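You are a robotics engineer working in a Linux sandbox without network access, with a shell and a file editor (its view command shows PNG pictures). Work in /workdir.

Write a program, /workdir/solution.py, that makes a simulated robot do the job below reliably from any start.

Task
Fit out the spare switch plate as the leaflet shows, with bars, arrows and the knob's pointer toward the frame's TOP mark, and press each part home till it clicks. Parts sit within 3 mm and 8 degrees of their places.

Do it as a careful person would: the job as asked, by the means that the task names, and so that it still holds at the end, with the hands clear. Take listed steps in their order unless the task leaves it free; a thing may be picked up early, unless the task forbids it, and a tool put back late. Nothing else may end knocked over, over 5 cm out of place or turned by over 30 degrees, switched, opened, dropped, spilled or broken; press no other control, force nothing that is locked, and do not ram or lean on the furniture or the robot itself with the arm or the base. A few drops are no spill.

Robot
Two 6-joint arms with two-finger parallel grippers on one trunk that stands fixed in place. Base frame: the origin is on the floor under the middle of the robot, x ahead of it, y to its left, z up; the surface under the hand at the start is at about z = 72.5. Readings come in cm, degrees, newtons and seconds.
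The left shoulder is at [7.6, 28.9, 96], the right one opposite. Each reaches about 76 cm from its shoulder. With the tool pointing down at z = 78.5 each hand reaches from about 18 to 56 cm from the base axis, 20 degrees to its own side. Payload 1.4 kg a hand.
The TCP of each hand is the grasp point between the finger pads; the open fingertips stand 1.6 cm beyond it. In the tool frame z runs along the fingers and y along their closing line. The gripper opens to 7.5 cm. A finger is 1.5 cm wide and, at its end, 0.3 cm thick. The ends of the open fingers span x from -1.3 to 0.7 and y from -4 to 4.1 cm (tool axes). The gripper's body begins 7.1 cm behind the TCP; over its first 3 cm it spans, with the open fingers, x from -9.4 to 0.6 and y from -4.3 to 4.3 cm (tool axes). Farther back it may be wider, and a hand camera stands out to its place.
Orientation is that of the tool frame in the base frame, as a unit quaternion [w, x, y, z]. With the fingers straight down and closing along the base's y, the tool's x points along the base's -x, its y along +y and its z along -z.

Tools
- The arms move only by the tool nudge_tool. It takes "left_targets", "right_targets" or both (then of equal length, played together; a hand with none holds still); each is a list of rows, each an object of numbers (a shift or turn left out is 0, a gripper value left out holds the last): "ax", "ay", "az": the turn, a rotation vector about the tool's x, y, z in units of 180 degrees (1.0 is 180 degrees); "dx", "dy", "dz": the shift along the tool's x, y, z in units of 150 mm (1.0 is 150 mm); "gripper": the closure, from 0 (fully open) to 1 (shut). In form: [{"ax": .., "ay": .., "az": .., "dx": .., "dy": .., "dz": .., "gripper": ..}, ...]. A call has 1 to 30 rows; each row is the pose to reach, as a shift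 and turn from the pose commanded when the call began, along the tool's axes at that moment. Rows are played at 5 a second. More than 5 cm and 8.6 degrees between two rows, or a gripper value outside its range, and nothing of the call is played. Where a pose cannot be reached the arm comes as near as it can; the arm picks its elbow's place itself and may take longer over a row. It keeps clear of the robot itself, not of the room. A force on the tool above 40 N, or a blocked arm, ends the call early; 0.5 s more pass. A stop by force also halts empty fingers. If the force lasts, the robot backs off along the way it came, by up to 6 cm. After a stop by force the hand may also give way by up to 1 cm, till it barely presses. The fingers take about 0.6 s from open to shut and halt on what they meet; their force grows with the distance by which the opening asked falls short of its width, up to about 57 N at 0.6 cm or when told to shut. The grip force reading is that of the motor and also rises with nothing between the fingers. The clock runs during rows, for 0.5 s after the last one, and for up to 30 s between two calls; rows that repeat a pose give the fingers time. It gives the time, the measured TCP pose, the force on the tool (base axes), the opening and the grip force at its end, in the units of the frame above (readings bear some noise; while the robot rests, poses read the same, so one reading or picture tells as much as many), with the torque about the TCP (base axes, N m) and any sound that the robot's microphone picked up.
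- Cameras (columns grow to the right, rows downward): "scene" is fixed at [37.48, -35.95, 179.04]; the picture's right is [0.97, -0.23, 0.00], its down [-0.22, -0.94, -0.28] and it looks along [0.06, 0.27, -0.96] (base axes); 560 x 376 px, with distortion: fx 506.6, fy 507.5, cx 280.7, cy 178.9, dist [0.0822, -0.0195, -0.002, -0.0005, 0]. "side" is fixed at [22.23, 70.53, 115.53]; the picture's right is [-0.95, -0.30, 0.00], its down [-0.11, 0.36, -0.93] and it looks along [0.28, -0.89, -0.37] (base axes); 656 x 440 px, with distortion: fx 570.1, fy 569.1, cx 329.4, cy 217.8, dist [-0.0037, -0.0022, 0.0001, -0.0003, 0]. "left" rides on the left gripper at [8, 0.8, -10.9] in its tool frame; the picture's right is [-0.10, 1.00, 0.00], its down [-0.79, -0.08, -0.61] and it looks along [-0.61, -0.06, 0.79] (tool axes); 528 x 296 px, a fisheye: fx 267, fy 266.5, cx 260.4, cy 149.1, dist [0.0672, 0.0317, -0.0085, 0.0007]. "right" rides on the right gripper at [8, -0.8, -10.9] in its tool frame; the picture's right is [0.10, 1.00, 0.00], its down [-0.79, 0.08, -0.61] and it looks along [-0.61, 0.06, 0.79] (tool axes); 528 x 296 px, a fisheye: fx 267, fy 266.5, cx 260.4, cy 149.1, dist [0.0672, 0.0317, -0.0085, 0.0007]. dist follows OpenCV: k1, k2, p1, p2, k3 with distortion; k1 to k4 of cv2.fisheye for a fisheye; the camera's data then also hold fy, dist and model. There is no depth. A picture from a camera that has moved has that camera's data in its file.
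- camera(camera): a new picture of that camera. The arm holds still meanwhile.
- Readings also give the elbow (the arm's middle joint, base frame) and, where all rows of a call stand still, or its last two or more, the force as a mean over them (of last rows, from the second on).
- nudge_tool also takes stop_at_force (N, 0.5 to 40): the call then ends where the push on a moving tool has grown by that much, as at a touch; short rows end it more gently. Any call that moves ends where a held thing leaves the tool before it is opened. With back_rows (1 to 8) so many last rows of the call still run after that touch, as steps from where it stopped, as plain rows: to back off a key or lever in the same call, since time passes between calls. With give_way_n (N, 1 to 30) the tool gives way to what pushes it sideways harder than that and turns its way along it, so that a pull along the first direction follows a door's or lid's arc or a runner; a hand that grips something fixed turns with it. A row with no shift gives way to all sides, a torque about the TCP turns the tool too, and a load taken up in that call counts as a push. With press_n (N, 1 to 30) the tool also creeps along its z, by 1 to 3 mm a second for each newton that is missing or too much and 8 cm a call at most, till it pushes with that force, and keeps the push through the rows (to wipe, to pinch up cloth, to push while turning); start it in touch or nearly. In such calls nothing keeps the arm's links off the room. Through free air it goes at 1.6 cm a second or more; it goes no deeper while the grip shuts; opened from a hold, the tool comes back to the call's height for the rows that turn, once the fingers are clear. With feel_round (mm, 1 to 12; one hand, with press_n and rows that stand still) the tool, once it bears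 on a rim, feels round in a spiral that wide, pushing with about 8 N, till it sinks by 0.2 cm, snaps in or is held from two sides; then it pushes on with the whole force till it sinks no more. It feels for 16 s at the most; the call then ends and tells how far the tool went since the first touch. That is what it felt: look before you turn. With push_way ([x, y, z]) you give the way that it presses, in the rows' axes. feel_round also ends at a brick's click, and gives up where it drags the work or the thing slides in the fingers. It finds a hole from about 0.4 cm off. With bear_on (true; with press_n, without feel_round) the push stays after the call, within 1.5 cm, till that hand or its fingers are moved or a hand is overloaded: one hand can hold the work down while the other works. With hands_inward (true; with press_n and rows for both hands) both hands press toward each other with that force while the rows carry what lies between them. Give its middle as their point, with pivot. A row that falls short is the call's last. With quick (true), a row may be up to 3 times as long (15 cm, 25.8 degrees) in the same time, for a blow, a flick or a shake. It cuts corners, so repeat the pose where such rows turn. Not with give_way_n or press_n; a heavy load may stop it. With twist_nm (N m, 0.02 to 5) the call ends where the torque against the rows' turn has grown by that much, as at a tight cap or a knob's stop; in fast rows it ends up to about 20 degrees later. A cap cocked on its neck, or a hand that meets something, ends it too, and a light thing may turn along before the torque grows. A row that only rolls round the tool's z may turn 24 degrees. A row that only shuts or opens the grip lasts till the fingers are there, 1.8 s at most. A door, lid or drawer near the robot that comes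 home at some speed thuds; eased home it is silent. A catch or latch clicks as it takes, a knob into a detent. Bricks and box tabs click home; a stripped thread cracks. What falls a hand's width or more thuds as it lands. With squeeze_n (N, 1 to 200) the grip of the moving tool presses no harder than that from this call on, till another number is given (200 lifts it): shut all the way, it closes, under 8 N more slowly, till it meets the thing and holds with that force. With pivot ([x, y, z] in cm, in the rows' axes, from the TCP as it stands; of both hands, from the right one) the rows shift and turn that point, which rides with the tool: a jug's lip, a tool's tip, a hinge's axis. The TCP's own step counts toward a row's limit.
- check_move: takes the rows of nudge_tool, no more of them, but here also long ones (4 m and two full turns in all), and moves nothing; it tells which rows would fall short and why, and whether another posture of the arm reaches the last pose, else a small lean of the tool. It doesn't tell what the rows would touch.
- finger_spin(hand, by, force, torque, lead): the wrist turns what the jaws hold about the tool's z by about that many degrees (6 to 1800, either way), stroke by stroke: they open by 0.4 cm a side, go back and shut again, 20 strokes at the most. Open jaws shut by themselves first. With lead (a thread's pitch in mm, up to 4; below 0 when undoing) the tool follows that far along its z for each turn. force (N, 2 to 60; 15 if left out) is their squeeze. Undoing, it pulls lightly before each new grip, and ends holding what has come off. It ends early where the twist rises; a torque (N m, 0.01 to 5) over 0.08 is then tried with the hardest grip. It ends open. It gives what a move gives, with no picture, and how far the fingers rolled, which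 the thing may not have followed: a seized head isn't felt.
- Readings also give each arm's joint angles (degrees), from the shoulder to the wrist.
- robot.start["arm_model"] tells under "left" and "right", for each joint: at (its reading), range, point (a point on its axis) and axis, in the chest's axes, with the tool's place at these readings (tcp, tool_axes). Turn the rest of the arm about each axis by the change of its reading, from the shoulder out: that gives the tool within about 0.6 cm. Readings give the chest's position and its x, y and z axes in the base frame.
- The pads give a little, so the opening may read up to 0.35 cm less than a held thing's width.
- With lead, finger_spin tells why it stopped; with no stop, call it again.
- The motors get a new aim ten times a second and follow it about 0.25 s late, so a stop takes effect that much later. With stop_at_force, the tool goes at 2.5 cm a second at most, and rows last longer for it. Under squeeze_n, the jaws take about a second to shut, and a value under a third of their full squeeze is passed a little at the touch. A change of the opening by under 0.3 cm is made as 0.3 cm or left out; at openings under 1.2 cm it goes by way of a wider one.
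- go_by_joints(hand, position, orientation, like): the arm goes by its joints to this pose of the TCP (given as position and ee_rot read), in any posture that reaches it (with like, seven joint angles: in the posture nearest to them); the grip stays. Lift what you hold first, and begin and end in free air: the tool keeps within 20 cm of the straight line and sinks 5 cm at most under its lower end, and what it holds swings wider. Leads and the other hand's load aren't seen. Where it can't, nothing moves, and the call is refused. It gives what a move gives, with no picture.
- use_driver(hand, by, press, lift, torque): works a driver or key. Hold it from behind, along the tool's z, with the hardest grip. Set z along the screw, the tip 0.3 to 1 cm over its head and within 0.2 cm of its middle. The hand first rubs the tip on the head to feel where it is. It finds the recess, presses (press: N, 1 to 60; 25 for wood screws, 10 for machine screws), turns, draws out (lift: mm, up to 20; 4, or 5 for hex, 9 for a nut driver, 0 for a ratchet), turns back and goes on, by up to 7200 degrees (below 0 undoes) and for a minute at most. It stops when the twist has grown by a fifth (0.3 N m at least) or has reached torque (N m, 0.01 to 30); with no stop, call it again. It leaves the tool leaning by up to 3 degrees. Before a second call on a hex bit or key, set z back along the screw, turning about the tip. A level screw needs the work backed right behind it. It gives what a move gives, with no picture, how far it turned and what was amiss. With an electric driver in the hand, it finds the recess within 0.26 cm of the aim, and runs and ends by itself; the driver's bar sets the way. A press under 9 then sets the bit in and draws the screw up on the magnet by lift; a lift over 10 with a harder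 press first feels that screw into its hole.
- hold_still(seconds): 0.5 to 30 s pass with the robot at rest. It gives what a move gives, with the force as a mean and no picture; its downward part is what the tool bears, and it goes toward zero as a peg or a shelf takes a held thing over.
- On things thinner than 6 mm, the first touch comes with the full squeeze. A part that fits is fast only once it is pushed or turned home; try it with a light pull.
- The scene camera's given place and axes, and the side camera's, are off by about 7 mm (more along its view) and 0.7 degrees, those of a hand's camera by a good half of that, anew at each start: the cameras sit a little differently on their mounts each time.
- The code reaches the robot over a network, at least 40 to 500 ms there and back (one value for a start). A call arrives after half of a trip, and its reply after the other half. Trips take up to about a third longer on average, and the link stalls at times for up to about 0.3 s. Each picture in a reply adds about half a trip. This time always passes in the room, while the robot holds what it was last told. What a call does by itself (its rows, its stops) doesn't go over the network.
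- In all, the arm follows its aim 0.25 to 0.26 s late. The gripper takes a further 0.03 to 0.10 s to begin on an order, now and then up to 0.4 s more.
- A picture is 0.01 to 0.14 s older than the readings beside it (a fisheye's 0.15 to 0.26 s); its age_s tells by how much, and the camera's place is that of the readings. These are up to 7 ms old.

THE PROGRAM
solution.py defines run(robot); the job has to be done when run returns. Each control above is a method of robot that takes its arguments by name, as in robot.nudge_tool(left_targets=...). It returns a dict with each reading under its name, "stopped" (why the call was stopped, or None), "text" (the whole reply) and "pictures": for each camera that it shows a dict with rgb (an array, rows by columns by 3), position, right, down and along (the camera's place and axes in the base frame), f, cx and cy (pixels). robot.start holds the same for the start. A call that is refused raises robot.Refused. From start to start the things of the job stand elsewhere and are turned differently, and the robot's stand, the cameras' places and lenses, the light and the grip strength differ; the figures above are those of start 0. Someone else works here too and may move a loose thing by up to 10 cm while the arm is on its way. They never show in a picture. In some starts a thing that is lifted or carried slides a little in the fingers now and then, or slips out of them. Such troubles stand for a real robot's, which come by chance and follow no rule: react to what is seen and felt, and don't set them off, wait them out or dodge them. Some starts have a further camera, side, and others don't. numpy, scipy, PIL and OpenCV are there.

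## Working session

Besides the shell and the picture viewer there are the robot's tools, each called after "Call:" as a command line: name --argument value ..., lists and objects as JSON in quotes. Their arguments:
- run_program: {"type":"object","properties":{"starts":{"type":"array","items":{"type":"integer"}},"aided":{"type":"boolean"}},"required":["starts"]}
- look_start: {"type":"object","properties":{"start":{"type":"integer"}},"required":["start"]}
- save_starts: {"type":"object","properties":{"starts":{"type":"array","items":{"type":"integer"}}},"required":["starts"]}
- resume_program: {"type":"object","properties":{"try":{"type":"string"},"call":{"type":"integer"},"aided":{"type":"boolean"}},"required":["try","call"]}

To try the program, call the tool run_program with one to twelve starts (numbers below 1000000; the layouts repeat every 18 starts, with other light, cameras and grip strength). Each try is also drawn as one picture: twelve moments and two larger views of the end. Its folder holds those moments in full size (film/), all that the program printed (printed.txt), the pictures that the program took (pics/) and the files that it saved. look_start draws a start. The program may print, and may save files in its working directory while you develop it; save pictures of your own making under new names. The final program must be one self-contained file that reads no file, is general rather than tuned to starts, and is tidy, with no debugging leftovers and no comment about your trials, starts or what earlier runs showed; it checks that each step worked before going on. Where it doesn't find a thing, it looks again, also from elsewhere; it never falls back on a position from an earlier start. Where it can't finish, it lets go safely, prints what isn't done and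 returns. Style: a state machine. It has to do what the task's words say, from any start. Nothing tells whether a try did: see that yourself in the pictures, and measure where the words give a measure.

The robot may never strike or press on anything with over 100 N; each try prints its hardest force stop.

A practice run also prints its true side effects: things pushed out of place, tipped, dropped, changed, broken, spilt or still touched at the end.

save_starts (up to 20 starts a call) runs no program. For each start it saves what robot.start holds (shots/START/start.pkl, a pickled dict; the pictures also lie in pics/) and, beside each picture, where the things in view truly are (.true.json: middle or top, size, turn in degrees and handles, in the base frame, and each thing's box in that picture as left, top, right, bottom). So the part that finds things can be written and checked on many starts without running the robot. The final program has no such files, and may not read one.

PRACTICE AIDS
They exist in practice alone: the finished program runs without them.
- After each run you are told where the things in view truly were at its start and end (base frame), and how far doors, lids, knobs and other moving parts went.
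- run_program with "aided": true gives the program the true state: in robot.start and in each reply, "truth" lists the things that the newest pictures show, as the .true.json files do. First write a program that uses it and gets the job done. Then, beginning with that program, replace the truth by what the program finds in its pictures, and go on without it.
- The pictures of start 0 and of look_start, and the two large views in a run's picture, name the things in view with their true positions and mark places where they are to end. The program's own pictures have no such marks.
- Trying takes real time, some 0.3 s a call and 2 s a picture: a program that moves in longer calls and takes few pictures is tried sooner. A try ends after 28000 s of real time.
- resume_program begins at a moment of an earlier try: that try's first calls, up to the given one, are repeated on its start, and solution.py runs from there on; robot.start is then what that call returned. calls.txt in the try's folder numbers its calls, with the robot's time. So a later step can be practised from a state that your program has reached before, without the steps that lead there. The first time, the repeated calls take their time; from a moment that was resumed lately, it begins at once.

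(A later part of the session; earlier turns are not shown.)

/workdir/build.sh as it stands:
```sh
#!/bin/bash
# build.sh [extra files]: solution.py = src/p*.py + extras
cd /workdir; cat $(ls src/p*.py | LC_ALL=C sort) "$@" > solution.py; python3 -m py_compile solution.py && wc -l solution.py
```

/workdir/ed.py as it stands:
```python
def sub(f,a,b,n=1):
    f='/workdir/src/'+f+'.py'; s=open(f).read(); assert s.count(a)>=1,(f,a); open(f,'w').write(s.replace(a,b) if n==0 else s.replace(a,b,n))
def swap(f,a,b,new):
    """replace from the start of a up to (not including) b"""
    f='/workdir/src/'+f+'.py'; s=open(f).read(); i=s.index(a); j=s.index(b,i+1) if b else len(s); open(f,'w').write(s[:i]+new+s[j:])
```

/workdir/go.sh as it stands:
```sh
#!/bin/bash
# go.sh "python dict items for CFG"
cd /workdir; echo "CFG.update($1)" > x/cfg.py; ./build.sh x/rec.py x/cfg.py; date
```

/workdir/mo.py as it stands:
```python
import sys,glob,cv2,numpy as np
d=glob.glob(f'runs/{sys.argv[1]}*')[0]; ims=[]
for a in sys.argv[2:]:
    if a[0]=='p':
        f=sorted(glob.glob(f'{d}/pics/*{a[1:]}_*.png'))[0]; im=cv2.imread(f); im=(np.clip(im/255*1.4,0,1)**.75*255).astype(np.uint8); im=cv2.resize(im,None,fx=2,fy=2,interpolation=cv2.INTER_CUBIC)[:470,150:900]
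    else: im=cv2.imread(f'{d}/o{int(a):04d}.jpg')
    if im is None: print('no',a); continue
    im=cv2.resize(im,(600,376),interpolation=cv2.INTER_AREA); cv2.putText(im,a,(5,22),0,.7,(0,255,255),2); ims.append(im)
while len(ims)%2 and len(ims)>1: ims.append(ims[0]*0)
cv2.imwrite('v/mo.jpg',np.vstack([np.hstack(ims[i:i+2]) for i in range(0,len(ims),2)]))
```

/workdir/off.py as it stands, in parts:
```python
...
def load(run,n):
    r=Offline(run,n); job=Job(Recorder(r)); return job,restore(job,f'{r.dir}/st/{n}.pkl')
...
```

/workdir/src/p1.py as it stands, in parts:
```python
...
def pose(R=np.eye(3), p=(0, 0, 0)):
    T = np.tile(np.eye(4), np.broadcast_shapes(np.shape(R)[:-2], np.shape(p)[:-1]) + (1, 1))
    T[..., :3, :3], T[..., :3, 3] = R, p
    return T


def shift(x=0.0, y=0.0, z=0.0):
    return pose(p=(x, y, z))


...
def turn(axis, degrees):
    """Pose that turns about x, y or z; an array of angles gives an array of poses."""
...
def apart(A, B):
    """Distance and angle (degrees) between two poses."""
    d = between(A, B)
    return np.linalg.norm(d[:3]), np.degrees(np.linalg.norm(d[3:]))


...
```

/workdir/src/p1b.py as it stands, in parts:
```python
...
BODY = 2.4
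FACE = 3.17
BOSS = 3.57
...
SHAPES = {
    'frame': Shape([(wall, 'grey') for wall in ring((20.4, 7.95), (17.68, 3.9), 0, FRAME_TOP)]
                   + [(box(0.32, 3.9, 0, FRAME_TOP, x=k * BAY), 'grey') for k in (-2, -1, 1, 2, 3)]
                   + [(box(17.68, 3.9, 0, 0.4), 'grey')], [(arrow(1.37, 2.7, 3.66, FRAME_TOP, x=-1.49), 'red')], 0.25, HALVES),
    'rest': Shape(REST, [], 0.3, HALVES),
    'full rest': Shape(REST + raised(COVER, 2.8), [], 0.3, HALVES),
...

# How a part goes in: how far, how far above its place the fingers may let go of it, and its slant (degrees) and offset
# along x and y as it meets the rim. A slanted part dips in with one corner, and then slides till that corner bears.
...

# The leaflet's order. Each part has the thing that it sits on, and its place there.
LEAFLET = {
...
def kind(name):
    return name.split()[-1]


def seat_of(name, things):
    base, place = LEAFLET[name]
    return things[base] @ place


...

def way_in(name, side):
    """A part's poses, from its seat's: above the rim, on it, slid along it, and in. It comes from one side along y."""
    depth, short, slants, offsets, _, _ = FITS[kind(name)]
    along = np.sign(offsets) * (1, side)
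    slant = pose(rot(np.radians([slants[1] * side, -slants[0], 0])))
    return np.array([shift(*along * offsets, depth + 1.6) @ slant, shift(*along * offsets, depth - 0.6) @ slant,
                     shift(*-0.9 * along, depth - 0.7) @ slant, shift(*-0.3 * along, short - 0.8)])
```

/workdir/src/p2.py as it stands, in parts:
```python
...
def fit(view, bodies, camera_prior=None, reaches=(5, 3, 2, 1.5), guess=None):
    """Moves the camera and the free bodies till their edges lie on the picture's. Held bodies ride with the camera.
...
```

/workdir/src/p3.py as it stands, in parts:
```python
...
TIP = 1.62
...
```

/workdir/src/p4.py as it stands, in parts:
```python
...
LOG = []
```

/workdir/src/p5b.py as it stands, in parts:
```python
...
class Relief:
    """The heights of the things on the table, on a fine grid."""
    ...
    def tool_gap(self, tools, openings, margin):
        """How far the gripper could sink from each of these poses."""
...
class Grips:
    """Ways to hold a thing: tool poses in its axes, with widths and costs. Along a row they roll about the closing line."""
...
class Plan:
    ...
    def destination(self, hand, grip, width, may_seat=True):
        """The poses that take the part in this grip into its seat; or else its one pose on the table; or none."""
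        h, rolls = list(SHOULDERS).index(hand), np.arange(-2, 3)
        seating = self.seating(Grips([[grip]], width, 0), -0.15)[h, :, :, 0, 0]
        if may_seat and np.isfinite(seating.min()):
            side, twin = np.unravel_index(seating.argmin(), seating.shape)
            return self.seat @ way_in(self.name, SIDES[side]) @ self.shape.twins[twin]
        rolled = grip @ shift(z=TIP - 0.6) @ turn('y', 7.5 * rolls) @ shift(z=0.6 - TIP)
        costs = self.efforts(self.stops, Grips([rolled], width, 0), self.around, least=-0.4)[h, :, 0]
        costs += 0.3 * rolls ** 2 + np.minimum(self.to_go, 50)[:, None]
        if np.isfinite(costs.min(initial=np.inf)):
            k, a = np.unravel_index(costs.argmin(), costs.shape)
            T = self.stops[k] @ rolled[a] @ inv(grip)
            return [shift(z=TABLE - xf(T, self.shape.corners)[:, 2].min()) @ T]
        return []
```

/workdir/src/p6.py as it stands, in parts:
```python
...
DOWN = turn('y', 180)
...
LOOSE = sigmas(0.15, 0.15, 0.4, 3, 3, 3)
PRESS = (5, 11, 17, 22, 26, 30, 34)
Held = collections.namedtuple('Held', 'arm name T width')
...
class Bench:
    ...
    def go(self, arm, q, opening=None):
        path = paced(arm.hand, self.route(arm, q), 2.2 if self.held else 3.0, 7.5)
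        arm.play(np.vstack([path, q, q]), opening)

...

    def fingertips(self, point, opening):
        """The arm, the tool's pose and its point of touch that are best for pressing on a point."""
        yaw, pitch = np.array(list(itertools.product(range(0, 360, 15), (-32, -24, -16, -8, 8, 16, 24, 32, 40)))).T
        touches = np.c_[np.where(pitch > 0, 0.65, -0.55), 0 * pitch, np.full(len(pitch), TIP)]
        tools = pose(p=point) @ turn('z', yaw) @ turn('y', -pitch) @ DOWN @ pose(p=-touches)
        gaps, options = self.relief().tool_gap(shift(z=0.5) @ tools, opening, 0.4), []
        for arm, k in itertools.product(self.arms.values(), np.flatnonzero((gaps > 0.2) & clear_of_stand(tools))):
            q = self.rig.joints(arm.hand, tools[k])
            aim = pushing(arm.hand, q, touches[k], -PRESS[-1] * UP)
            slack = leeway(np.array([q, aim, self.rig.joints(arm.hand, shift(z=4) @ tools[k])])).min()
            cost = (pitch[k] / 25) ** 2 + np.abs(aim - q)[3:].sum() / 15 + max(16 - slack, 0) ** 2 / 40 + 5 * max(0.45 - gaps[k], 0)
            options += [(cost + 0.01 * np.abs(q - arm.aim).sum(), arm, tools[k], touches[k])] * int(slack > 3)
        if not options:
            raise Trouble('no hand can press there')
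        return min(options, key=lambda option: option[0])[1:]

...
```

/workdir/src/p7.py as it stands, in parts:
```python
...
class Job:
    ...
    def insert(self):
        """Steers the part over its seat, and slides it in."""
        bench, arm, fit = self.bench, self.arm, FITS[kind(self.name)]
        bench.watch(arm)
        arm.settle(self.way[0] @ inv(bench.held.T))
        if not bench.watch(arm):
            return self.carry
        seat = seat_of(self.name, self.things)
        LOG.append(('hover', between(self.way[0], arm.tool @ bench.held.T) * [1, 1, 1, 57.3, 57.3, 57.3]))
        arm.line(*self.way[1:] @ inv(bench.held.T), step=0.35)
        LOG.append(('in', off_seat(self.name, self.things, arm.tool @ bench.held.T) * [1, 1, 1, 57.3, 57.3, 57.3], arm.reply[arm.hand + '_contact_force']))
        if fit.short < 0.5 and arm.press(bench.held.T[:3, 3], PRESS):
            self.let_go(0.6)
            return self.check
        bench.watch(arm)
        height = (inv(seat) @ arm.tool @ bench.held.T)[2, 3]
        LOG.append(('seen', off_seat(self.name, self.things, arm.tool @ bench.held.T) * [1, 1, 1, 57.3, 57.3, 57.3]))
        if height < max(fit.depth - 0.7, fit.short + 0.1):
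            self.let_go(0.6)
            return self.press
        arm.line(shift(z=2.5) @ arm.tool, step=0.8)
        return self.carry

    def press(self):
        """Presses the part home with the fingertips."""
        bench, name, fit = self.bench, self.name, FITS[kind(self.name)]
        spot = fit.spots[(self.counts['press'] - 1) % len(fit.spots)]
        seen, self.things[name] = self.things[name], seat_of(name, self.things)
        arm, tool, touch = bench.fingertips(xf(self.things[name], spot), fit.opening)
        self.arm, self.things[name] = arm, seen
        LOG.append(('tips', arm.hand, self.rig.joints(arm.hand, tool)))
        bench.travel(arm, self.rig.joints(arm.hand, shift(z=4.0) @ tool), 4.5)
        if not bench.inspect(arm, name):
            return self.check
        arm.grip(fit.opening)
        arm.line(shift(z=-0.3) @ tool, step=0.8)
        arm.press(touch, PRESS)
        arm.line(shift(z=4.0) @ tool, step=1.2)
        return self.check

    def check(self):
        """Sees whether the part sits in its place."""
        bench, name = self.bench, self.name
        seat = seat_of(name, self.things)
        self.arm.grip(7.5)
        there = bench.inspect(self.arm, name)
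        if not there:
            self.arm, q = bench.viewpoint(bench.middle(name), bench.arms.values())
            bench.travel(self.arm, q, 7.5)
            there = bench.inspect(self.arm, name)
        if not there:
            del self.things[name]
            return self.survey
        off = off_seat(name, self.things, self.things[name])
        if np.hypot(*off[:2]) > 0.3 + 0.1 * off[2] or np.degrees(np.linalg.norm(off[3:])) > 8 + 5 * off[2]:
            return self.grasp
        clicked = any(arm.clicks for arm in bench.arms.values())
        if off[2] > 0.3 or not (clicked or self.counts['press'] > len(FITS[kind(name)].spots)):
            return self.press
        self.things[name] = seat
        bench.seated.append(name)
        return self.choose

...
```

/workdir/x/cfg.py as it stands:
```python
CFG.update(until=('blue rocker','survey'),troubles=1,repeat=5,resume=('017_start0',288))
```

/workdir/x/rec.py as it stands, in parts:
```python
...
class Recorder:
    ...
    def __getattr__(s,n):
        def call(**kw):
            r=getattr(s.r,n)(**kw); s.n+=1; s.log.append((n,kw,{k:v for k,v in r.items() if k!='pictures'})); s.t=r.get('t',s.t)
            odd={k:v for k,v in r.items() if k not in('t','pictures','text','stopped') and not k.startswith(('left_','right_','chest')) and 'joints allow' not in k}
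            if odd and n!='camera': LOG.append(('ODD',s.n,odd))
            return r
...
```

Call:
resume_program --try "017_start0" --call 288

```text
start 0: the program ran to its end; ended at 601 s after 89 calls; force stops 0; side effects: plate cover is still touched; picture: runs/018_start0/film.png
truly, at the start (base frame, cm): socket module middle [68.8, -11.0, 74.1], turned -146.0 degrees; fan regulator middle [50.2, 25.3, 74.5], turned 58.0 degrees; blank module middle [50.5, -18.2, 73.5], turned 106.0 degrees; blue switch module middle [31.9, -9.7, 73.5], turned 118.0 degrees; blue barred rocker middle [61.3, -34.3, 74.6], turned -75.0 degrees; yellow switch module middle [59.7, -16.2, 73.5], turned -145.0 degrees; yellow barred rocker middle [58.6, -24.2, 74.6], turned -75.0 degrees; red switch module middle [37.7, -25.4, 73.5], turned -12.0 degrees; red barred rocker middle [59.9, -29.3, 74.6], turned -75.0 degrees; regulator knob middle [39.6, -0.6, 73.2], turned -130.0 degrees; socket guard middle [47.3, -36.2, 73.6], turned -168.0 degrees; plate cover middle [63.3, 7.1, 75.7], turned -81.0 degrees; cover rest middle [63.3, 7.1, 73.9], turned -81.0 degrees; cream towel middle [61.4, -58.7, 74.3], its own corners [[50.8, -63.3, 73.0], [60.0, -66.4, 73.0], [73.3, -70.0, 72.9], [52.8, -59.1, 78.2]], 32% lying open
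truly, at the end (base frame, cm): socket module middle [48.0, 14.5, 75.7], turned -90.0 degrees; fan regulator middle [48.0, 7.8, 76.2], turned -89.0 degrees; blank module middle [48.0, -0.1, 75.7], turned -90.0 degrees; blue switch module middle [48.0, 11.2, 75.9], turned -90.0 degrees; blue barred rocker middle [61.3, -34.3, 74.6], turned -75.0 degrees; yellow switch module middle [48.0, 4.4, 75.9], turned -90.0 degrees; yellow barred rocker middle [58.6, -24.2, 74.6], turned -75.0 degrees; red switch module middle [48.0, 2.2, 75.9], turned 90.0 degrees; red barred rocker middle [59.9, -29.3, 74.6], turned -75.0 degrees; regulator knob middle [39.6, -0.6, 73.2], turned -130.0 degrees; socket guard middle [47.3, -36.2, 73.6], turned -168.0 degrees; plate cover middle [62.1, 7.7, 82.6], turned -81.0 degrees; cover rest middle [63.3, 7.1, 73.9], turned -81.0 degrees; switch plate leaflet middle [86.1, -6.1, 85.8], turned -82.0 degrees; rocker board middle [59.9, -29.3, 73.5], turned -75.0 degrees
k', 0.64)]
    gripped [ 0.06  0.1  -0.08] 4.42
[323 t=518 cpu=7] blank carry
    held [0.84, 0.84] [-0.13  0.01 -0.03  0.03 -0.01  0.  ] 4.42
    held [0.93, 0.93] [ 0.06 -0.02 -0.05 -0.08  0.05  0.04] 4.42
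[326 t=525 cpu=8] blank set_down
[331 t=531 cpu=8] blank look
    observe blank [('blank', 0.49), ('blank', 0.2), ('knob', 0.23)]
[333 t=534 cpu=9] blank grasp
    pick left 4.47 [-55.27  66.44  49.83  55.7   -4.44  35.49] [-0.11 -0.    2.3 ] [-0.13 -0.   -0.99]
    observe blank [('blank', 0.65)]
    gripped [-0.02 -0.06 -0.01] 4.39
[341 t=554 cpu=10] blank carry
    held [0.7, 0.7] [-0.03 -0.01 -0.02  0.05  0.04  0.15] 4.39
    held [0.6, 0.59] [-0.    0.    0.01 -0.07 -0.05 -0.05] 4.39
[344 t=557 cpu=11] blank insert
    bearing [0.85] 346
    watch True 0.98 112 [(0.92, 100), (0.91, 97), (0.79, 149)]
    bearing [0.81] 357
    watch True 0.94 111 [(0.89, 89), (0.83, 118), (0.76, 150)]
    hover [-0.07 -0.05  0.18 -0.24 -0.05 -0.13]
    in [-0.03 -0.13  1.27  0.4   0.93  0.01] [0.6, 0.0, 3.9]
    bearing [0.8] 390
    watch True 0.85 68 [(0.99, 67), (0.95, 44), (0.97, 118), (0.61, 150)]
    seen [-0.06 -0.02  1.35  0.65  0.51 -0.14]
[352 t=570 cpu=12] blank press
    tips left [-38.81  66.06  44.67  65.93  -8.06  80.82]
    bearing [0.76, 0.92] 313
    inspect blank 0.6 0.8 139 [-0.13  0.07  1.38 -3.05  2.32 -0.95]
    press 5 [48.15  1.24 78.44] [1.1, -1.3, 4.2] 0
    press 11 [48.15  1.43 77.79] [5.9, -4.2, 8.3] 0
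    press 17 [48.08  1.52 77.39] [2.2, -1.8, 14.7] 0
    ODD 360 {'heard': 'snap'}
    press 22 [47.88  1.59 76.66] [3.5, -2.3, 19.6] 1
[362 t=584 cpu=13] blank check
    bearing [0.9] 264
    inspect blank 0.91 0.81 70 [-0.1   0.02 -0.01  0.73  1.59 -0.31]
[364 t=585 cpu=13] blank choose
[364 t=585 cpu=13] cover survey
    recheck yellow rocker:0.67/0.02 red rocker:0.73/0.01 blue rocker:0.78/0.03 guard:0.91/0.0
[365 t=585 cpu=13] cover look
    observe cover [('cover', 0.69), ('cover', 0.66)]
[367 t=589 cpu=14] cover grasp
    pick left 2.2032572088794358 [-27.52  73.63  36.66  50.51   3.14  54.87] [-1.11 -3.31  0.02] [ 0.13  0.27 -0.95]
    observe cover [('cover', 0.79)]
    gripped [ 0.03  0.03 -0.09] 2.08
[374 t=599 cpu=15] cover carry
    held [0.8, 0.77] [-0.05 -0.   -0.2   0.22  1.13 -0.69] 2.08
cover: it can be put down nowhere
[375 t=599 cpu=15] cover recover
[376 t=601 cpu=15] cover carry
    held [0.79, 0.79] [-0.01  0.01 -0.06  0.37  0.15 -0.1 ] 2.08
cover: it can be put down nowhere
[377 t=601 cpu=15] cover recover
STOPPED
```

```bash
cd /workdir; python3 - <<'E'
from ed import *
swap('p1b',"# How a part goes in","# The leaflet's order",'''# How a part goes in. Heights above its place: where it meets the rim, where it is caught, and how low the fingers should take it.
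# Its slant (degrees) and offset along x and y at the rim: it dips in with one corner, and then slides till that corner bears.
# A part that goes over its seat has negative slants. Last, where the fingertips press it and how far they are apart.
Fit = collections.namedtuple('Fit', 'rim caught low slants offsets spots opening')
FITS = {
    'socket': Fit(BODY, 1.7, 0.9, (4.5, 4.5), (0.3, 0.3), [(0, 0, FACE)], 0),
    'regulator': Fit(BODY, 1.7, 0.9, (4.5, 4.5), (0.3, 0.3), [(0, 0, FACE)], 2.0),
    'switch': Fit(BODY, 1.75, 1.2, (7, 4.5), (0.13, 0.3), [(0, 0, BOSS)], 0),
    'blank': Fit(BODY, 1.75, 1.2, (7, 4.5), (0.2, 0.3), [(0, 0, FACE)], 0),
    'cover': Fit(1.0, 1.1, 0.6, (-1.5, -6), (0.25, 0.35), [(0, -3.3, 0.6), (0, 3.3, 0.6), (-9.9, 0, 0.6), (9.9, 0, 0.6)], 0),
    'rocker': Fit(BOSS - FACE, 0.3, 0.1, (-6, -3), (0.15, 0.25), [(0, 0, 0.75)], 0),
    'guard': Fit(0.65, 0.4, 0.1, (3, 3), (0.1, 0.1), [(0, 0, 0.92)], 1.8),
    'knob': Fit(0.88, 0.6, 0.1, (-5, -5), (0.1, 0.1), [(0, 0, 1.48)], 0),
}

''')
swap('p1b',"def way_in",None,'''def way_in(name, side):
    """A part's poses, from its seat's: above the rim, on it, slid along it, and in. It comes from one side along y.

    The cover stays slanted, since a finger is in its window; it drops over the modules as it is let go.
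    """
    rim, _, low, slants, offsets, _, _ = FITS[kind(name)]
    along, across = np.sign(offsets) * (1, side), turn('x', slants[1] * side)
    slant = turn('y', -slants[0]) @ across
    return np.array([shift(*along * offsets, rim + 1.6) @ slant, shift(*along * offsets, rim - 0.6) @ slant,
                     shift(*-0.9 * along, rim - 0.7) @ slant, shift(*-0.3 * along, low - 0.8) @ (across if name == 'cover' else np.eye(4))])
''')
sub('p5b',"fit.short","fit.low")
sub('p5b','''        seating = self.seating(Grips([[grip]], width, 0), -0.15)[h, :, :, 0, 0]''','''        fit = FITS[kind(self.name)]
        seating = self.seating(Grips([[grip]], width, 0), fit.low - fit.caught)[h, :, :, 0, 0]''')
sub('p7',"fit.short < 0.5","fit.low < 0.5")
sub('p7',"max(fit.depth - 0.7, fit.short + 0.1)","fit.caught")
E
./go.sh "until=('blue rocker','survey'),troubles=1,repeat=5,resume=('018_start0',374)"
```

```text
1790 solution.py
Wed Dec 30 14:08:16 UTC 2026
```

Call:
resume_program --try "018_start0" --call 374

```text
start 0: the program ran to its end; ended at 672 s after 52 calls; force stops 1, the hardest at 40 N; side effects: plate cover is still touched; picture: runs/019_start0/film.png
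truly, at the start (base frame, cm): socket module middle [68.8, -11.0, 74.1], turned -146.0 degrees; fan regulator middle [50.2, 25.3, 74.5], turned 58.0 degrees; blank module middle [50.5, -18.2, 73.5], turned 106.0 degrees; blue switch module middle [31.9, -9.7, 73.5], turned 118.0 degrees; blue barred rocker middle [61.3, -34.3, 74.6], turned -75.0 degrees; yellow switch module middle [59.7, -16.2, 73.5], turned -145.0 degrees; yellow barred rocker middle [58.6, -24.2, 74.6], turned -75.0 degrees; red switch module middle [37.7, -25.4, 73.5], turned -12.0 degrees; red barred rocker middle [59.9, -29.3, 74.6], turned -75.0 degrees; regulator knob middle [39.6, -0.6, 73.2], turned -130.0 degrees; socket guard middle [47.3, -36.2, 73.6], turned -168.0 degrees; plate cover middle [63.3, 7.1, 75.7], turned -81.0 degrees; cover rest middle [63.3, 7.1, 73.9], turned -81.0 degrees; cream towel middle [61.4, -58.7, 74.3], its own corners [[50.8, -63.3, 73.0], [60.0, -66.4, 73.0], [73.3, -70.0, 72.9], [52.8, -59.1, 78.2]], 32% lying open
truly, at the end (base frame, cm): socket module middle [48.0, 14.5, 75.7], turned -90.0 degrees; fan regulator middle [48.0, 7.8, 76.2], turned -89.0 degrees; blank module middle [48.0, -0.1, 75.7], turned -90.0 degrees; blue switch module middle [48.0, 11.2, 75.9], turned -90.0 degrees; blue barred rocker middle [61.3, -34.3, 74.6], turned -75.0 degrees; yellow switch module middle [48.0, 4.4, 75.9], turned -90.0 degrees; yellow barred rocker middle [58.6, -24.2, 74.6], turned -75.0 degrees; red switch module middle [48.0, 2.2, 75.9], turned 90.0 degrees; red barred rocker middle [59.9, -29.3, 74.6], turned -75.0 degrees; regulator knob middle [39.6, -0.6, 73.2], turned -130.0 degrees; socket guard middle [47.3, -36.2, 73.6], turned -168.0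 degrees; plate cover middle [48.0, 7.8, 76.9], turned -90.0 degrees; cover rest middle [63.3, 7.1, 73.9], turned -81.0 degrees; switch plate leaflet middle [86.1, -6.1, 85.8], turned -82.0 degrees; rocker board middle [59.9, -29.3, 73.5], turned -75.0 degrees
 '1, the hardest at 40 N'}
    gripped [ 0.03 -0.02  0.02] 2.05
    ODD 404 {'stops so far': '1, the hardest at 40 N'}
[404 t=643 cpu=10] cover carry
    held [0.7, 0.75] [-0.   -0.09  0.24 -4.42  0.4  -0.38] 2.05
    ODD 406 {'stops so far': '1, the hardest at 40 N'}
    held [0.66, 0.67] [-0.   -0.04  0.17 -1.01  0.12  0.03] 2.05
[407 t=644 cpu=11] cover insert
    bearing [0.64, 0.88] 227
    watch True 0.87 210 [(0.83, 12), (1.0, 4), (0.79, 58), (0.98, 44), (0.86, 57), (1.0, 46), (0.78, 9)]
    ODD 409 {'stops so far': '1, the hardest at 40 N'}
    bearing [0.89] 164
    watch True 0.78 213 [(0.85, 26), (0.79, 38), (1.0, 34), (0.98, 42), (0.95, 19)]
    hover [ 0.23  0.61 -1.02  1.58 -0.41 -0.14]
    ODD 411 {'stops so far': '1, the hardest at 40 N'}
    in [ 0.15 -0.05  0.33  5.06  0.67  0.02] [-1.9, 1.3, -0.1]
    bearing [0.54, 0.89] 232
    watch True 0.93 179 [(0.93, 28), (0.76, 79), (0.94, 116), (0.88, 48), (0.82, 22)]
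    seen [-0.01 -0.04  0.54  4.42  0.09  0.23]
    ODD 413 {'stops so far': '1, the hardest at 40 N'}
    ODD 414 {'stops so far': '1, the hardest at 40 N'}
    ODD 415 {'stops so far': '1, the hardest at 40 N'}
[415 t=658 cpu=13] cover press
    tips left [-28.56  64.21  48.72  59.85  -5.53  45.72]
    ODD 416 {'stops so far': '1, the hardest at 40 N'}
    bearing [0.86] 240
    inspect cover 0.83 0.92 149 [-0.16 -0.01  0.12  0.37 -0.15 -0.22]
    ODD 418 {'stops so far': '1, the hardest at 40 N'}
    ODD 419 {'stops so far': '1, the hardest at 40 N'}
    ODD 420 {'stops so far': '1, the hardest at 40 N'}
    press 5 [51.3   9.35 77.15] [-1.7, -0.1, 4.0] 0
    ODD 421 {'stops so far': '1, the hardest at 40 N'}
    press 11 [51.25  9.34 77.02] [2.7, -1.4, 9.8] 0
    ODD 422 {'stops so far': '1, the hardest at 40 N'}
    press 17 [51.14  9.28 76.78] [3.3, -2.7, 13.6] 0
    ODD 423 {'stops so far': '1, the hardest at 40 N'}
    press 22 [51.08  9.26 76.63] [-4.9, 3.2, 19.9] 0
    ODD 424 {'stops so far': '1, the hardest at 40 N'}
    press 26 [50.99  9.44 76.39] [2.1, -1.3, 23.8] 0
    ODD 425 {'stops so far': '1, the hardest at 40 N'}
    press 30 [50.89  9.49 76.17] [-2.2, 0.2, 28.9] 0
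    ODD 426 {'stops so far': '2, the hardest at 40 N', 'stopped in row 2 (left hand)': 'the arm was blocked (hand on something outside); the commanded pose is now the measured one'}
cover: stopped in row 2 (left hand): the arm was blocked (hand on something outside); the commanded pose is now the measured one
[426 t=672 cpu=14] cover recover
STOPPED
```

```bash
cd /workdir; grep -v "stops so far': '[0-9]*, the hardest at [0-9]* N'}" runs/019_start0/printed.txt | cut -c1-250 | head -48; ls runs/019_start0/o*.jpg | xargs -n1 basename | tr '\n' ' '
```

```text
[374 t=599 cpu=1] cover carry
    held [0.69, 0.7] [-0.06 -0.01 -0.29  0.05  0.88 -0.57] 2.08
    held [0.73, 0.72] [-0.    0.01  0.02  0.11  0.34 -0.12] 2.08
[377 t=602 cpu=2] cover insert
    bearing [0.91] 328
    watch True 0.94 193 [(1.0, 79), (0.93, 29), (0.83, 65), (0.94, 80), (1.0, 46), (0.77, 30)]
    bearing [0.68, 0.75, 0.75, 0.75] 305
    watch True 0.87 190 [(1.0, 11), (0.59, 68), (0.77, 65), (0.85, 89), (0.75, 48), (0.83, 23)]
    hover [-0.1  -0.32 -0.32 -0.67 -0.43 -0.73]
    in [-0.26  0.04  0.64 -4.77  0.58  0.18] [-6.7, 3.6, 2.9]
    bearing [0.67, 0.66, 0.71, 0.7] 313
    watch True 0.98 145 [(0.85, 73), (0.61, 56), (0.58, 120), (0.62, 21), (1.0, 4)]
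    seen [-0.14  0.13  0.69 -4.89  0.4  -0.1 ]
[385 t=616 cpu=4] cover press
    tips left [-33.1   48.16  79.44  46.4   -6.68  56.35]
    bearing [0.9] 282
    inspect cover 0.92 0.99 155 [-0.19  0.02  0.26 -2.75 -0.15 -0.2 ]
    press 5 [44.56  8.8  77.21] [-7.7, 5.1, 4.0] 0
    press 11 [44.5   8.75 77.1 ] [1.7, -1.7, 7.9] 0
    press 17 [44.38  8.65 76.91] [4.1, -1.5, 12.4] 0
    ODD 393 {'stops so far': '1, the hardest at 40 N', 'stopped in row 2 (left hand)': 'the force on the tool passed its limit at 40 N (the readings are from after the stop); the commanded pose is now the measured one'}
cover: stopped in row 2 (left hand): the force on the tool passed its limit at 40 N (the readings are from after the stop); the commanded pose is now the measured one
[393 t=626 cpu=6] cover recover
[394 t=628 cpu=6] cover survey
    recheck yellow rocker:0.67/0.01 red rocker:0.75/0.02 blue rocker:0.81/0.02 guard:0.91/0.0
[395 t=628 cpu=6] cover look
    observe cover [('cover', 0.81), ('cover', 0.86)]
[397 t=630 cpu=7] cover grasp
    pick left 2.1807583560477943 [-39.69  41.11  97.75  24.97  11.91  51.93] [-0.05  3.2  -0.12] [ 0.   -0.41 -0.91]
    observe cover [('cover', 0.72)]
    gripped [ 0.03 -0.02  0.02] 2.05
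[404 t=643 cpu=10] cover carry
    held [0.7, 0.75] [-0.   -0.09  0.24 -4.42  0.4  -0.38] 2.05
    held [0.66, 0.67] [-0.   -0.04  0.17 -1.01  0.12  0.03] 2.05
[407 t=644 cpu=11] cover insert
    bearing [0.64, 0.88] 227
    watch True 0.87 210 [(0.83, 12), (1.0, 4), (0.79, 58), (0.98, 44), (0.86, 57), (1.0, 46), (0.78, 9)]
    bearing [0.89] 164
    watch True 0.78 213 [(0.85, 26), (0.79, 38), (1.0, 34), (0.98, 42), (0.95, 19)]
    hover [ 0.23  0.61 -1.02  1.58 -0.41 -0.14]
    in [ 0.15 -0.05  0.33  5.06  0.67  0.02] [-1.9, 1.3, -0.1]
    bearing [0.54, 0.89] 232
    watch True 0.93 179 [(0.93, 28), (0.76, 79), (0.94, 116), (0.88, 48), (0.82, 22)]
    seen [-0.01 -0.04  0.54  4.42  0.09  0.23]
[415 t=658 cpu=13] cover press
    tips left [-28.56  64.21  48.72  59.85  -5.53  45.72]
    bearing [0.86] 240
    inspect cover 0.83 0.92 149 [-0.16 -0.01  0.12  0.37 -0.15 -0.22]
o0375.jpg o0377.jpg o0378.jpg o0380.jpg o0382.jpg o0387.jpg o0397.jpg o0399.jpg o0405.jpg o0407.jpg o0408.jpg o0410.jpg o0412.jpg o0417.jpg 
```

```bash
cd /workdir; sed -i "s/ and 'joints allow' not in k}/ and 'joints allow' not in k and k!='stops so far'}/" x/rec.py; python3 - <<'E'
import pickle,numpy as np
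L=pickle.load(open('runs/019_start0/rec.pkl','rb'))
for i,e in enumerate(L):
    n=i+375
    if (389<=n<=394 or n>=424) and e[0]!='camera':
        r=e[1]['left_targets'][-1]; print(n,len(e[1].get('left_targets',[])),e[2]['left_position'],e[2]['left_contact_force'],e[2]['left_ft_torque'],e[2]['left_joint angles'],[round(r[k]*15,2) for k in('dx','dy','dz')],[round(r[k]*180,1) for k in('ax','ay','az')])
E
python3 mo.py 019 382 387 412 417
```

```text
389 6 [45.0, 6.58, 79.31] [0.1, 0.7, 0.8] [0.0, 0.03, 0.03] [33.2, 48.1, 0.0, 78.6, 46.2, 83.6, -56.1] [0.62, 0.06, 4.28] [-0.2, -0.0, 0.2]
390 1 [44.85, 6.5, 79.11] [-7.7, 5.1, 4.0] [-0.07, 0.0, 0.05] [33.4, 48.3, 0.0, 78.8, 46.0, 83.6, -56.1] [0.22, -0.63, 0.81] [1.5, 0.5, -0.5]
391 3 [44.79, 6.45, 79.0] [1.7, -1.7, 7.9] [0.02, 0.04, 0.0] [33.4, 48.4, 0.0, 78.9, 45.8, 83.4, -56.0] [0.74, -1.35, 1.84] [3.1, 1.1, -0.3]
392 2 [44.68, 6.35, 78.81] [4.1, -1.5, 12.4] [0.07, 0.1, -0.04] [33.6, 48.8, 0.0, 78.6, 46.1, 83.5, -56.0] [0.78, -1.23, 1.74] [2.9, 1.0, -0.6]
393 2 [45.18, 6.36, 79.28] [1.7, -0.9, 1.3] [0.01, -0.05, -0.02] [33.5, 48.4, 0.0, 78.1, 46.0, 83.9, -56.0] [0.57, -0.97, 1.55] [2.5, 0.9, -0.2]
394 5 [44.65, 6.76, 82.38] [3.5, -2.4, -1.3] [0.05, -0.07, 0.04] [33.4, 45.9, 0.0, 75.3, 52.9, 83.9, -56.1] [-0.62, 0.15, -3.97] [0.0, -0.0, 0.0]
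424 2 [51.42, 7.14, 78.35] [2.1, -1.3, 23.8] [0.14, 0.04, 0.0] [28.2, 64.9, 0.0, 48.9, 58.9, 83.5, -46.2] [0.76, -0.69, 1.5] [1.7, 1.2, -0.3]
425 2 [51.33, 7.19, 78.13] [-2.2, 0.2, 28.9] [0.15, 0.02, 0.07] [28.1, 65.3, 0.0, 48.6, 59.1, 83.4, -46.3] [0.85, -0.53, 1.53] [1.8, 1.1, -0.4]
426 2 [51.69, 7.17, 79.04] [0.1, -0.7, 2.5] [0.03, -0.05, 0.02] [28.2, 64.3, 0.0, 48.5, 59.2, 84.1, -46.2] [0.72, -0.52, 1.52] [1.8, 1.1, -0.2]
```

View /workdir/v/mo.jpg

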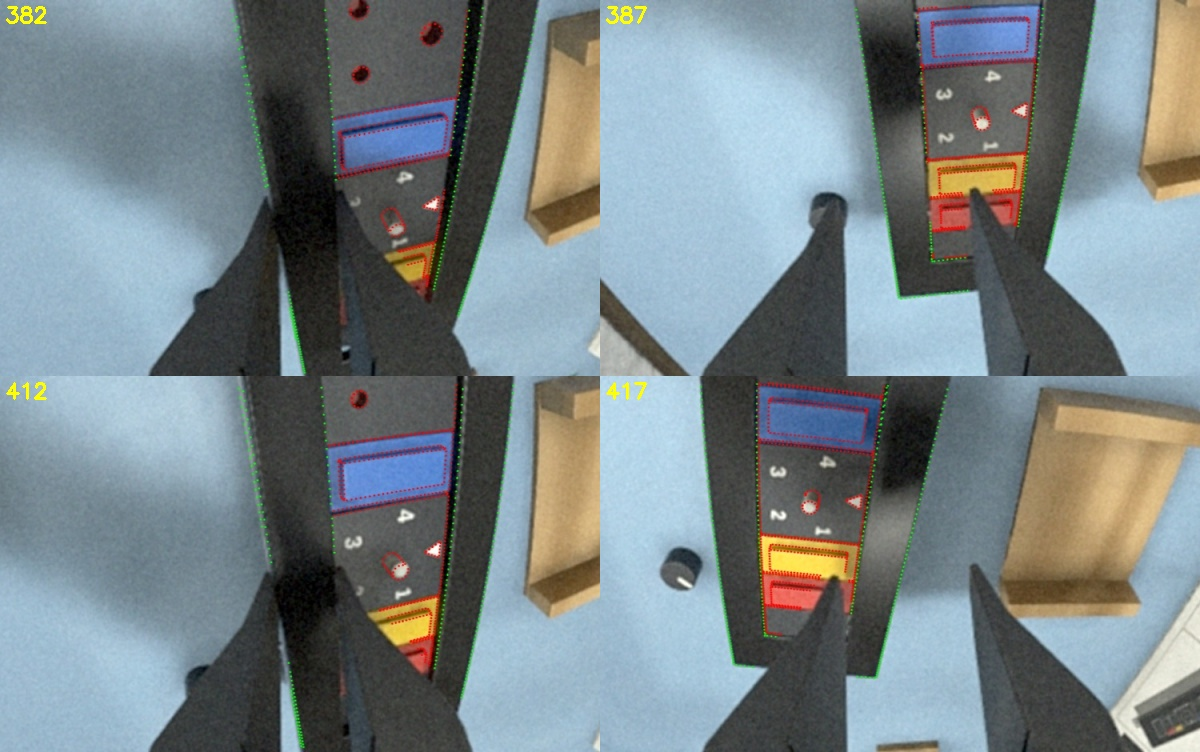

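```bash
cd /workdir; python3 - <<'E'
from ed import *
swap('p1b',"# A part that goes over its seat has","# The leaflet's order",'''# A part that goes over its seat has negative slants. Last, the height of the face that the fingertips press, how far they
# are apart, and by how many degrees the line between them may leave the part's y.
Fit = collections.namedtuple('Fit', 'rim caught low slants offsets face opening skew')
FITS = {
    'socket': Fit(BODY, 1.7, 0.9, (4.5, 4.5), (0.3, 0.3), FACE, 0, 90),
    'regulator': Fit(BODY, 1.7, 0.9, (4.5, 4.5), (0.3, 0.3), FACE, 2.0, 90),
    'switch': Fit(BODY, 1.75, 1.2, (7, 4.5), (0.13, 0.3), BOSS, 0, 90),
    'blank': Fit(BODY, 1.75, 1.2, (7, 4.5), (0.2, 0.3), FACE, 0, 90),
    'cover': Fit(1.0, 1.1, 0.6, (-1.5, -6), (0.25, 0.35), 0.6, 6.6, 20),
    'rocker': Fit(BOSS - FACE, 0.3, 0.1, (-6, -3), (0.15, 0.25), 0.75, 0, 90),
    'guard': Fit(0.65, 0.4, 0.1, (3, 3), (0.1, 0.1), 0.92, 1.8, 20),
    'knob': Fit(0.88, 0.6, 0.1, (-5, -5), (0.1, 0.1), 1.48, 0, 90),
}

''')
sub('p1b',"rim, _, low, slants, offsets, _, _ = FITS[kind(name)]","rim, _, low, slants, offsets = FITS[kind(name)][:5]")
swap('p6',"    def fingertips(","        for arm, k in",'''    def fingertips(self, name):
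        """The arm, the tool's pose and its point of touch that are best for pressing a part into its seat."""
        fit, seat = FITS[kind(name)], seat_of(name, self.things)
        yaw, pitch = np.array([(yaw, pitch) for yaw in range(0, 360, 10) if min(yaw % 180, -yaw % 180) <= fit.skew
                               for pitch in (-32, -24, -16, -8, 8, 16, 24, 32, 40)]).T
        touches = np.c_[np.where(pitch > 0, 0.65, -0.55), 0 * pitch, np.full(len(pitch), TIP)]
        tools = seat @ shift(z=fit.face) @ turn('z', yaw) @ turn('y', -pitch) @ DOWN @ pose(p=-touches)
        relief = Relief([(SHAPES[other], T) for other, T in {**self.things, name: seat}.items()])
        gaps, options = relief.tool_gap(shift(z=0.5) @ tools, fit.opening, 0.4), []
''')
sub('p6','PRESS = (5, 11, 17, 22, 26, 30, 34)','PRESS = (5, 11, 16, 20, 24, 27, 30)')
swap('p7',"        spot = fit.spots","        LOG.append(('tips'",'''        arm, tool, touch = bench.fingertips(name)
        self.arm = arm
''')
sub('p7',"self.counts['press'] > len(FITS[kind(name)].spots)","self.counts['press'] > 2")
sub('p7',"shift(z=4.0) @ tool), 4.5)","shift(z=4.0) @ tool), max(fit.opening, 4.5))")
E
./go.sh "until=('blue rocker','insert'),troubles=1,repeat=5,resume=('019_start0',415)"
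```

```text
1792 solution.py
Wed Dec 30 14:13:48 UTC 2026
```

Call:
resume_program --try "019_start0" --call 415

```text
start 0: the program ran to its end; ended at 743 s after 52 calls; force stops 1, the hardest at 40 N; side effects: blue rocker is still touched; picture: runs/020_start0/film.png
truly, at the start (base frame, cm): socket module middle [68.8, -11.0, 74.1], turned -146.0 degrees; fan regulator middle [50.2, 25.3, 74.5], turned 58.0 degrees; blank module middle [50.5, -18.2, 73.5], turned 106.0 degrees; blue switch module middle [31.9, -9.7, 73.5], turned 118.0 degrees; blue barred rocker middle [61.3, -34.3, 74.6], turned -75.0 degrees; yellow switch module middle [59.7, -16.2, 73.5], turned -145.0 degrees; yellow barred rocker middle [58.6, -24.2, 74.6], turned -75.0 degrees; red switch module middle [37.7, -25.4, 73.5], turned -12.0 degrees; red barred rocker middle [59.9, -29.3, 74.6], turned -75.0 degrees; regulator knob middle [39.6, -0.6, 73.2], turned -130.0 degrees; socket guard middle [47.3, -36.2, 73.6], turned -168.0 degrees; plate cover middle [63.3, 7.1, 75.7], turned -81.0 degrees; cover rest middle [63.3, 7.1, 73.9], turned -81.0 degrees; cream towel middle [61.4, -58.7, 74.3], its own corners [[50.8, -63.3, 73.0], [60.0, -66.4, 73.0], [73.3, -70.0, 72.9], [52.8, -59.1, 78.2]], 32% lying open
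truly, at the end (base frame, cm): socket module middle [48.0, 14.5, 75.7], turned -90.0 degrees; fan regulator middle [48.0, 7.8, 76.2], turned -89.0 degrees; blank module middle [48.0, -0.1, 75.7], turned -90.0 degrees; blue switch module middle [48.0, 11.2, 75.9], turned -90.0 degrees; blue barred rocker middle [48.5, 11.3, 81.8], turned 90.0 degrees; yellow switch module middle [48.0, 4.4, 75.9], turned -90.0 degrees; yellow barred rocker middle [58.5, -24.2, 74.6], turned -76.0 degrees; red switch module middle [48.0, 2.2, 75.9], turned 90.0 degrees; red barred rocker middle [59.8, -29.2, 74.6], turned -75.0 degrees; regulator knob middle [39.6, -0.6, 73.2], turned -130.0 degrees; socket guard middle [47.3, -36.2, 73.6], turned -168.0 degrees; plate cover middle [48.0, 7.8, 76.9], turned -90.0 degrees; cover rest middle [63.3, 7.1, 73.9], turned -81.0 degrees; switch plate leaflet middle [86.1, -6.1, 85.8], turned -82.0 degrees; rocker board middle [59.8, -29.3, 73.5], turned -76.0 degrees
[415 t=657 cpu=1] cover press
    tips left [-30.6   55.21  66.11  51.76  -5.79  48.65]
    bearing [0.73, 0.72, 0.72, 0.75] 275
    inspect cover 0.9 0.98 165 [-0.03 -0.03  0.22  0.62  0.01 -0.47]
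    press 5 [48.11  9.21 77.39] [-0.2, -1.2, 3.4] 0
    press 11 [48.02  9.25 77.19] [-1.2, 1.4, 8.2] 0
    ODD 422 {'heard': 'snap'}
    press 16 [48.03  9.22 77.04] [6.6, -2.9, 13.3] 1
[424 t=670 cpu=3] cover check
    bearing [0.69, 0.72, 0.72, 0.72] 481
    inspect cover 0.87 0.92 157 [-0.08 -0.05  0.03  0.03 -0.34 -0.31]
[426 t=671 cpu=5] cover choose
[426 t=671 cpu=5] blue rocker survey
    recheck yellow rocker:0.72/0.01 red rocker:0.73/0.01 blue rocker:0.73/0.02 guard:0.92/0.01
[427 t=671 cpu=5] blue rocker look
    observe blue rocker [('blue rocker', 0.79), ('blue rocker', 0.81)]
[430 t=683 cpu=6] blue rocker grasp
    pick right 2.1 [ -6.07  68.64  48.17  43.93   9.13 -17.48] [0.   0.08 0.43] [ 0.    0.38 -0.92]
    observe blue rocker [('blue rocker', 0.96)]
blue rocker: the fingers do not get round it
[435 t=691 cpu=7] blue rocker recover
[436 t=692 cpu=7] blue rocker survey
    recheck yellow rocker:0.72/0.02 rest:0.89/0.07 knob:0.96/0.0
[437 t=692 cpu=7] blue rocker look
    observe blue rocker [('blue rocker', 0.84), ('blue rocker', 0.83)]
[439 t=694 cpu=8] blue rocker grasp
    pick right 4.4 [  6.13  80.48  30.77  66.69 -21.03 -97.6 ] [-0.01 -0.    0.39] [ 0.38  0.   -0.92]
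    observe blue rocker [('blue rocker', 0.95)]
    gripped [ 0.16 -0.13 -0.29] 4.32
[446 t=706 cpu=9] blue rocker carry
    held [0.82, 0.82] [-0.39 -0.04  0.25 -0.31  0.47 -0.31] 4.32
    held [0.66, 0.6] [-0.03  0.03  0.24  0.74  0.35 -1.12] 4.29
[449 t=711 cpu=9] blue rocker set_down
[454 t=717 cpu=10] blue rocker look
    observe blue rocker [('blue rocker', 0.87), ('blue rocker', 0.87)]
[456 t=719 cpu=10] blue rocker grasp
    pick left 4.4 [-49.6   75.38  37.15  65.6   -0.51 -47.76] [-0.05 -0.    0.4 ] [ 0.  0. -1.]
    observe blue rocker [('blue rocker', 0.98)]
    gripped [-0.14 -0.1  -0.32] 4.32
[464 t=739 cpu=11] blue rocker carry
    held [0.88, 0.92] [ 0.06 -0.05  0.23  0.05  0.34  0.05] 4.32
    held [0.55, 0.55] [0.02 0.02 0.03 0.14 1.2  0.21] 4.26
[467 t=742 cpu=12] blue rocker insert
STOPPED
```

```bash
cd /workdir; python3 - <<'E'
import pickle,numpy as np
L=pickle.load(open('runs/020_start0/rec.pkl','rb'))
for i,e in enumerate(L):
    n=i+416
    if (431<=n<=436 or 441<=n<=446) and e[0]!='camera':
        r=e[1]['right_targets'][-1]; print(n,len(e[1].get('right_targets',[])),e[2]['right_position'],e[2]['right_contact_force'],e[2]['right_gripper_width'],[round(r[k]*15,2) for k in('dx','dy','dz')],[round(r[k]*180,1) for k in('ax','ay','az')])
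E
ls runs/020_start0/o*.jpg | xargs -n1 basename | tr '\n' ' '; python3 mo.py 020 432 441 447 449 465 467
```

```text
431 5 [61.32, -34.32, 80.28] [-3.8, 1.1, 0.3] 7.49 [-2.79, -0.49, -0.24] [-5.7, -2.2, -14.0]
433 4 [61.41, -34.35, 80.32] [-2.5, 0.1, -0.3] 3.69 [0.0, 0.0, -0.0] [0.0, 0.0, 0.0]
434 5 [61.43, -34.49, 75.91] [-3.8, 0.5, 1.6] 3.69 [1.66, -0.26, 4.24] [-0.1, -0.2, -0.4]
435 1 [60.68, -34.48, 75.32] [-11.7, 1.8, -0.1] 3.69 [0.47, 0.06, -0.23] [0.1, 1.0, -0.4]
436 5 [60.59, -34.42, 79.02] [-1.6, 0.4, -1.5] 3.69 [-1.35, 0.17, -3.76] [-0.0, 0.0, 0.0]
442 4 [61.55, -34.1, 80.19] [0.1, -0.1, 0.8] 6.01 [-0.0, 0.0, 0.0] [0.0, 0.0, 0.0]
443 5 [61.78, -34.07, 75.74] [-8.6, -0.9, 0.9] 6.01 [-1.6, -0.31, 4.0] [0.2, 0.2, 0.7]
444 1 [61.2, -34.06, 75.78] [-5.4, -2.1, 0.7] 6.01 [0.04, 0.43, -0.37] [-0.7, 0.6, -0.2]
445 4 [61.12, -34.04, 75.92] [-8.4, -1.4, 0.3] 4.32 [0.0, 0.0, 0.0] [0.0, 0.0, 0.0]
446 5 [61.13, -34.12, 80.54] [8.4, 0.2, -2.1] 4.32 [1.67, 0.16, -4.18] [0.0, -0.0, -0.0]
o0417.jpg o0426.jpg o0430.jpg o0432.jpg o0439.jpg o0441.jpg o0447.jpg o0449.jpg o0456.jpg o0459.jpg o0465.jpg o0467.jpg 
```

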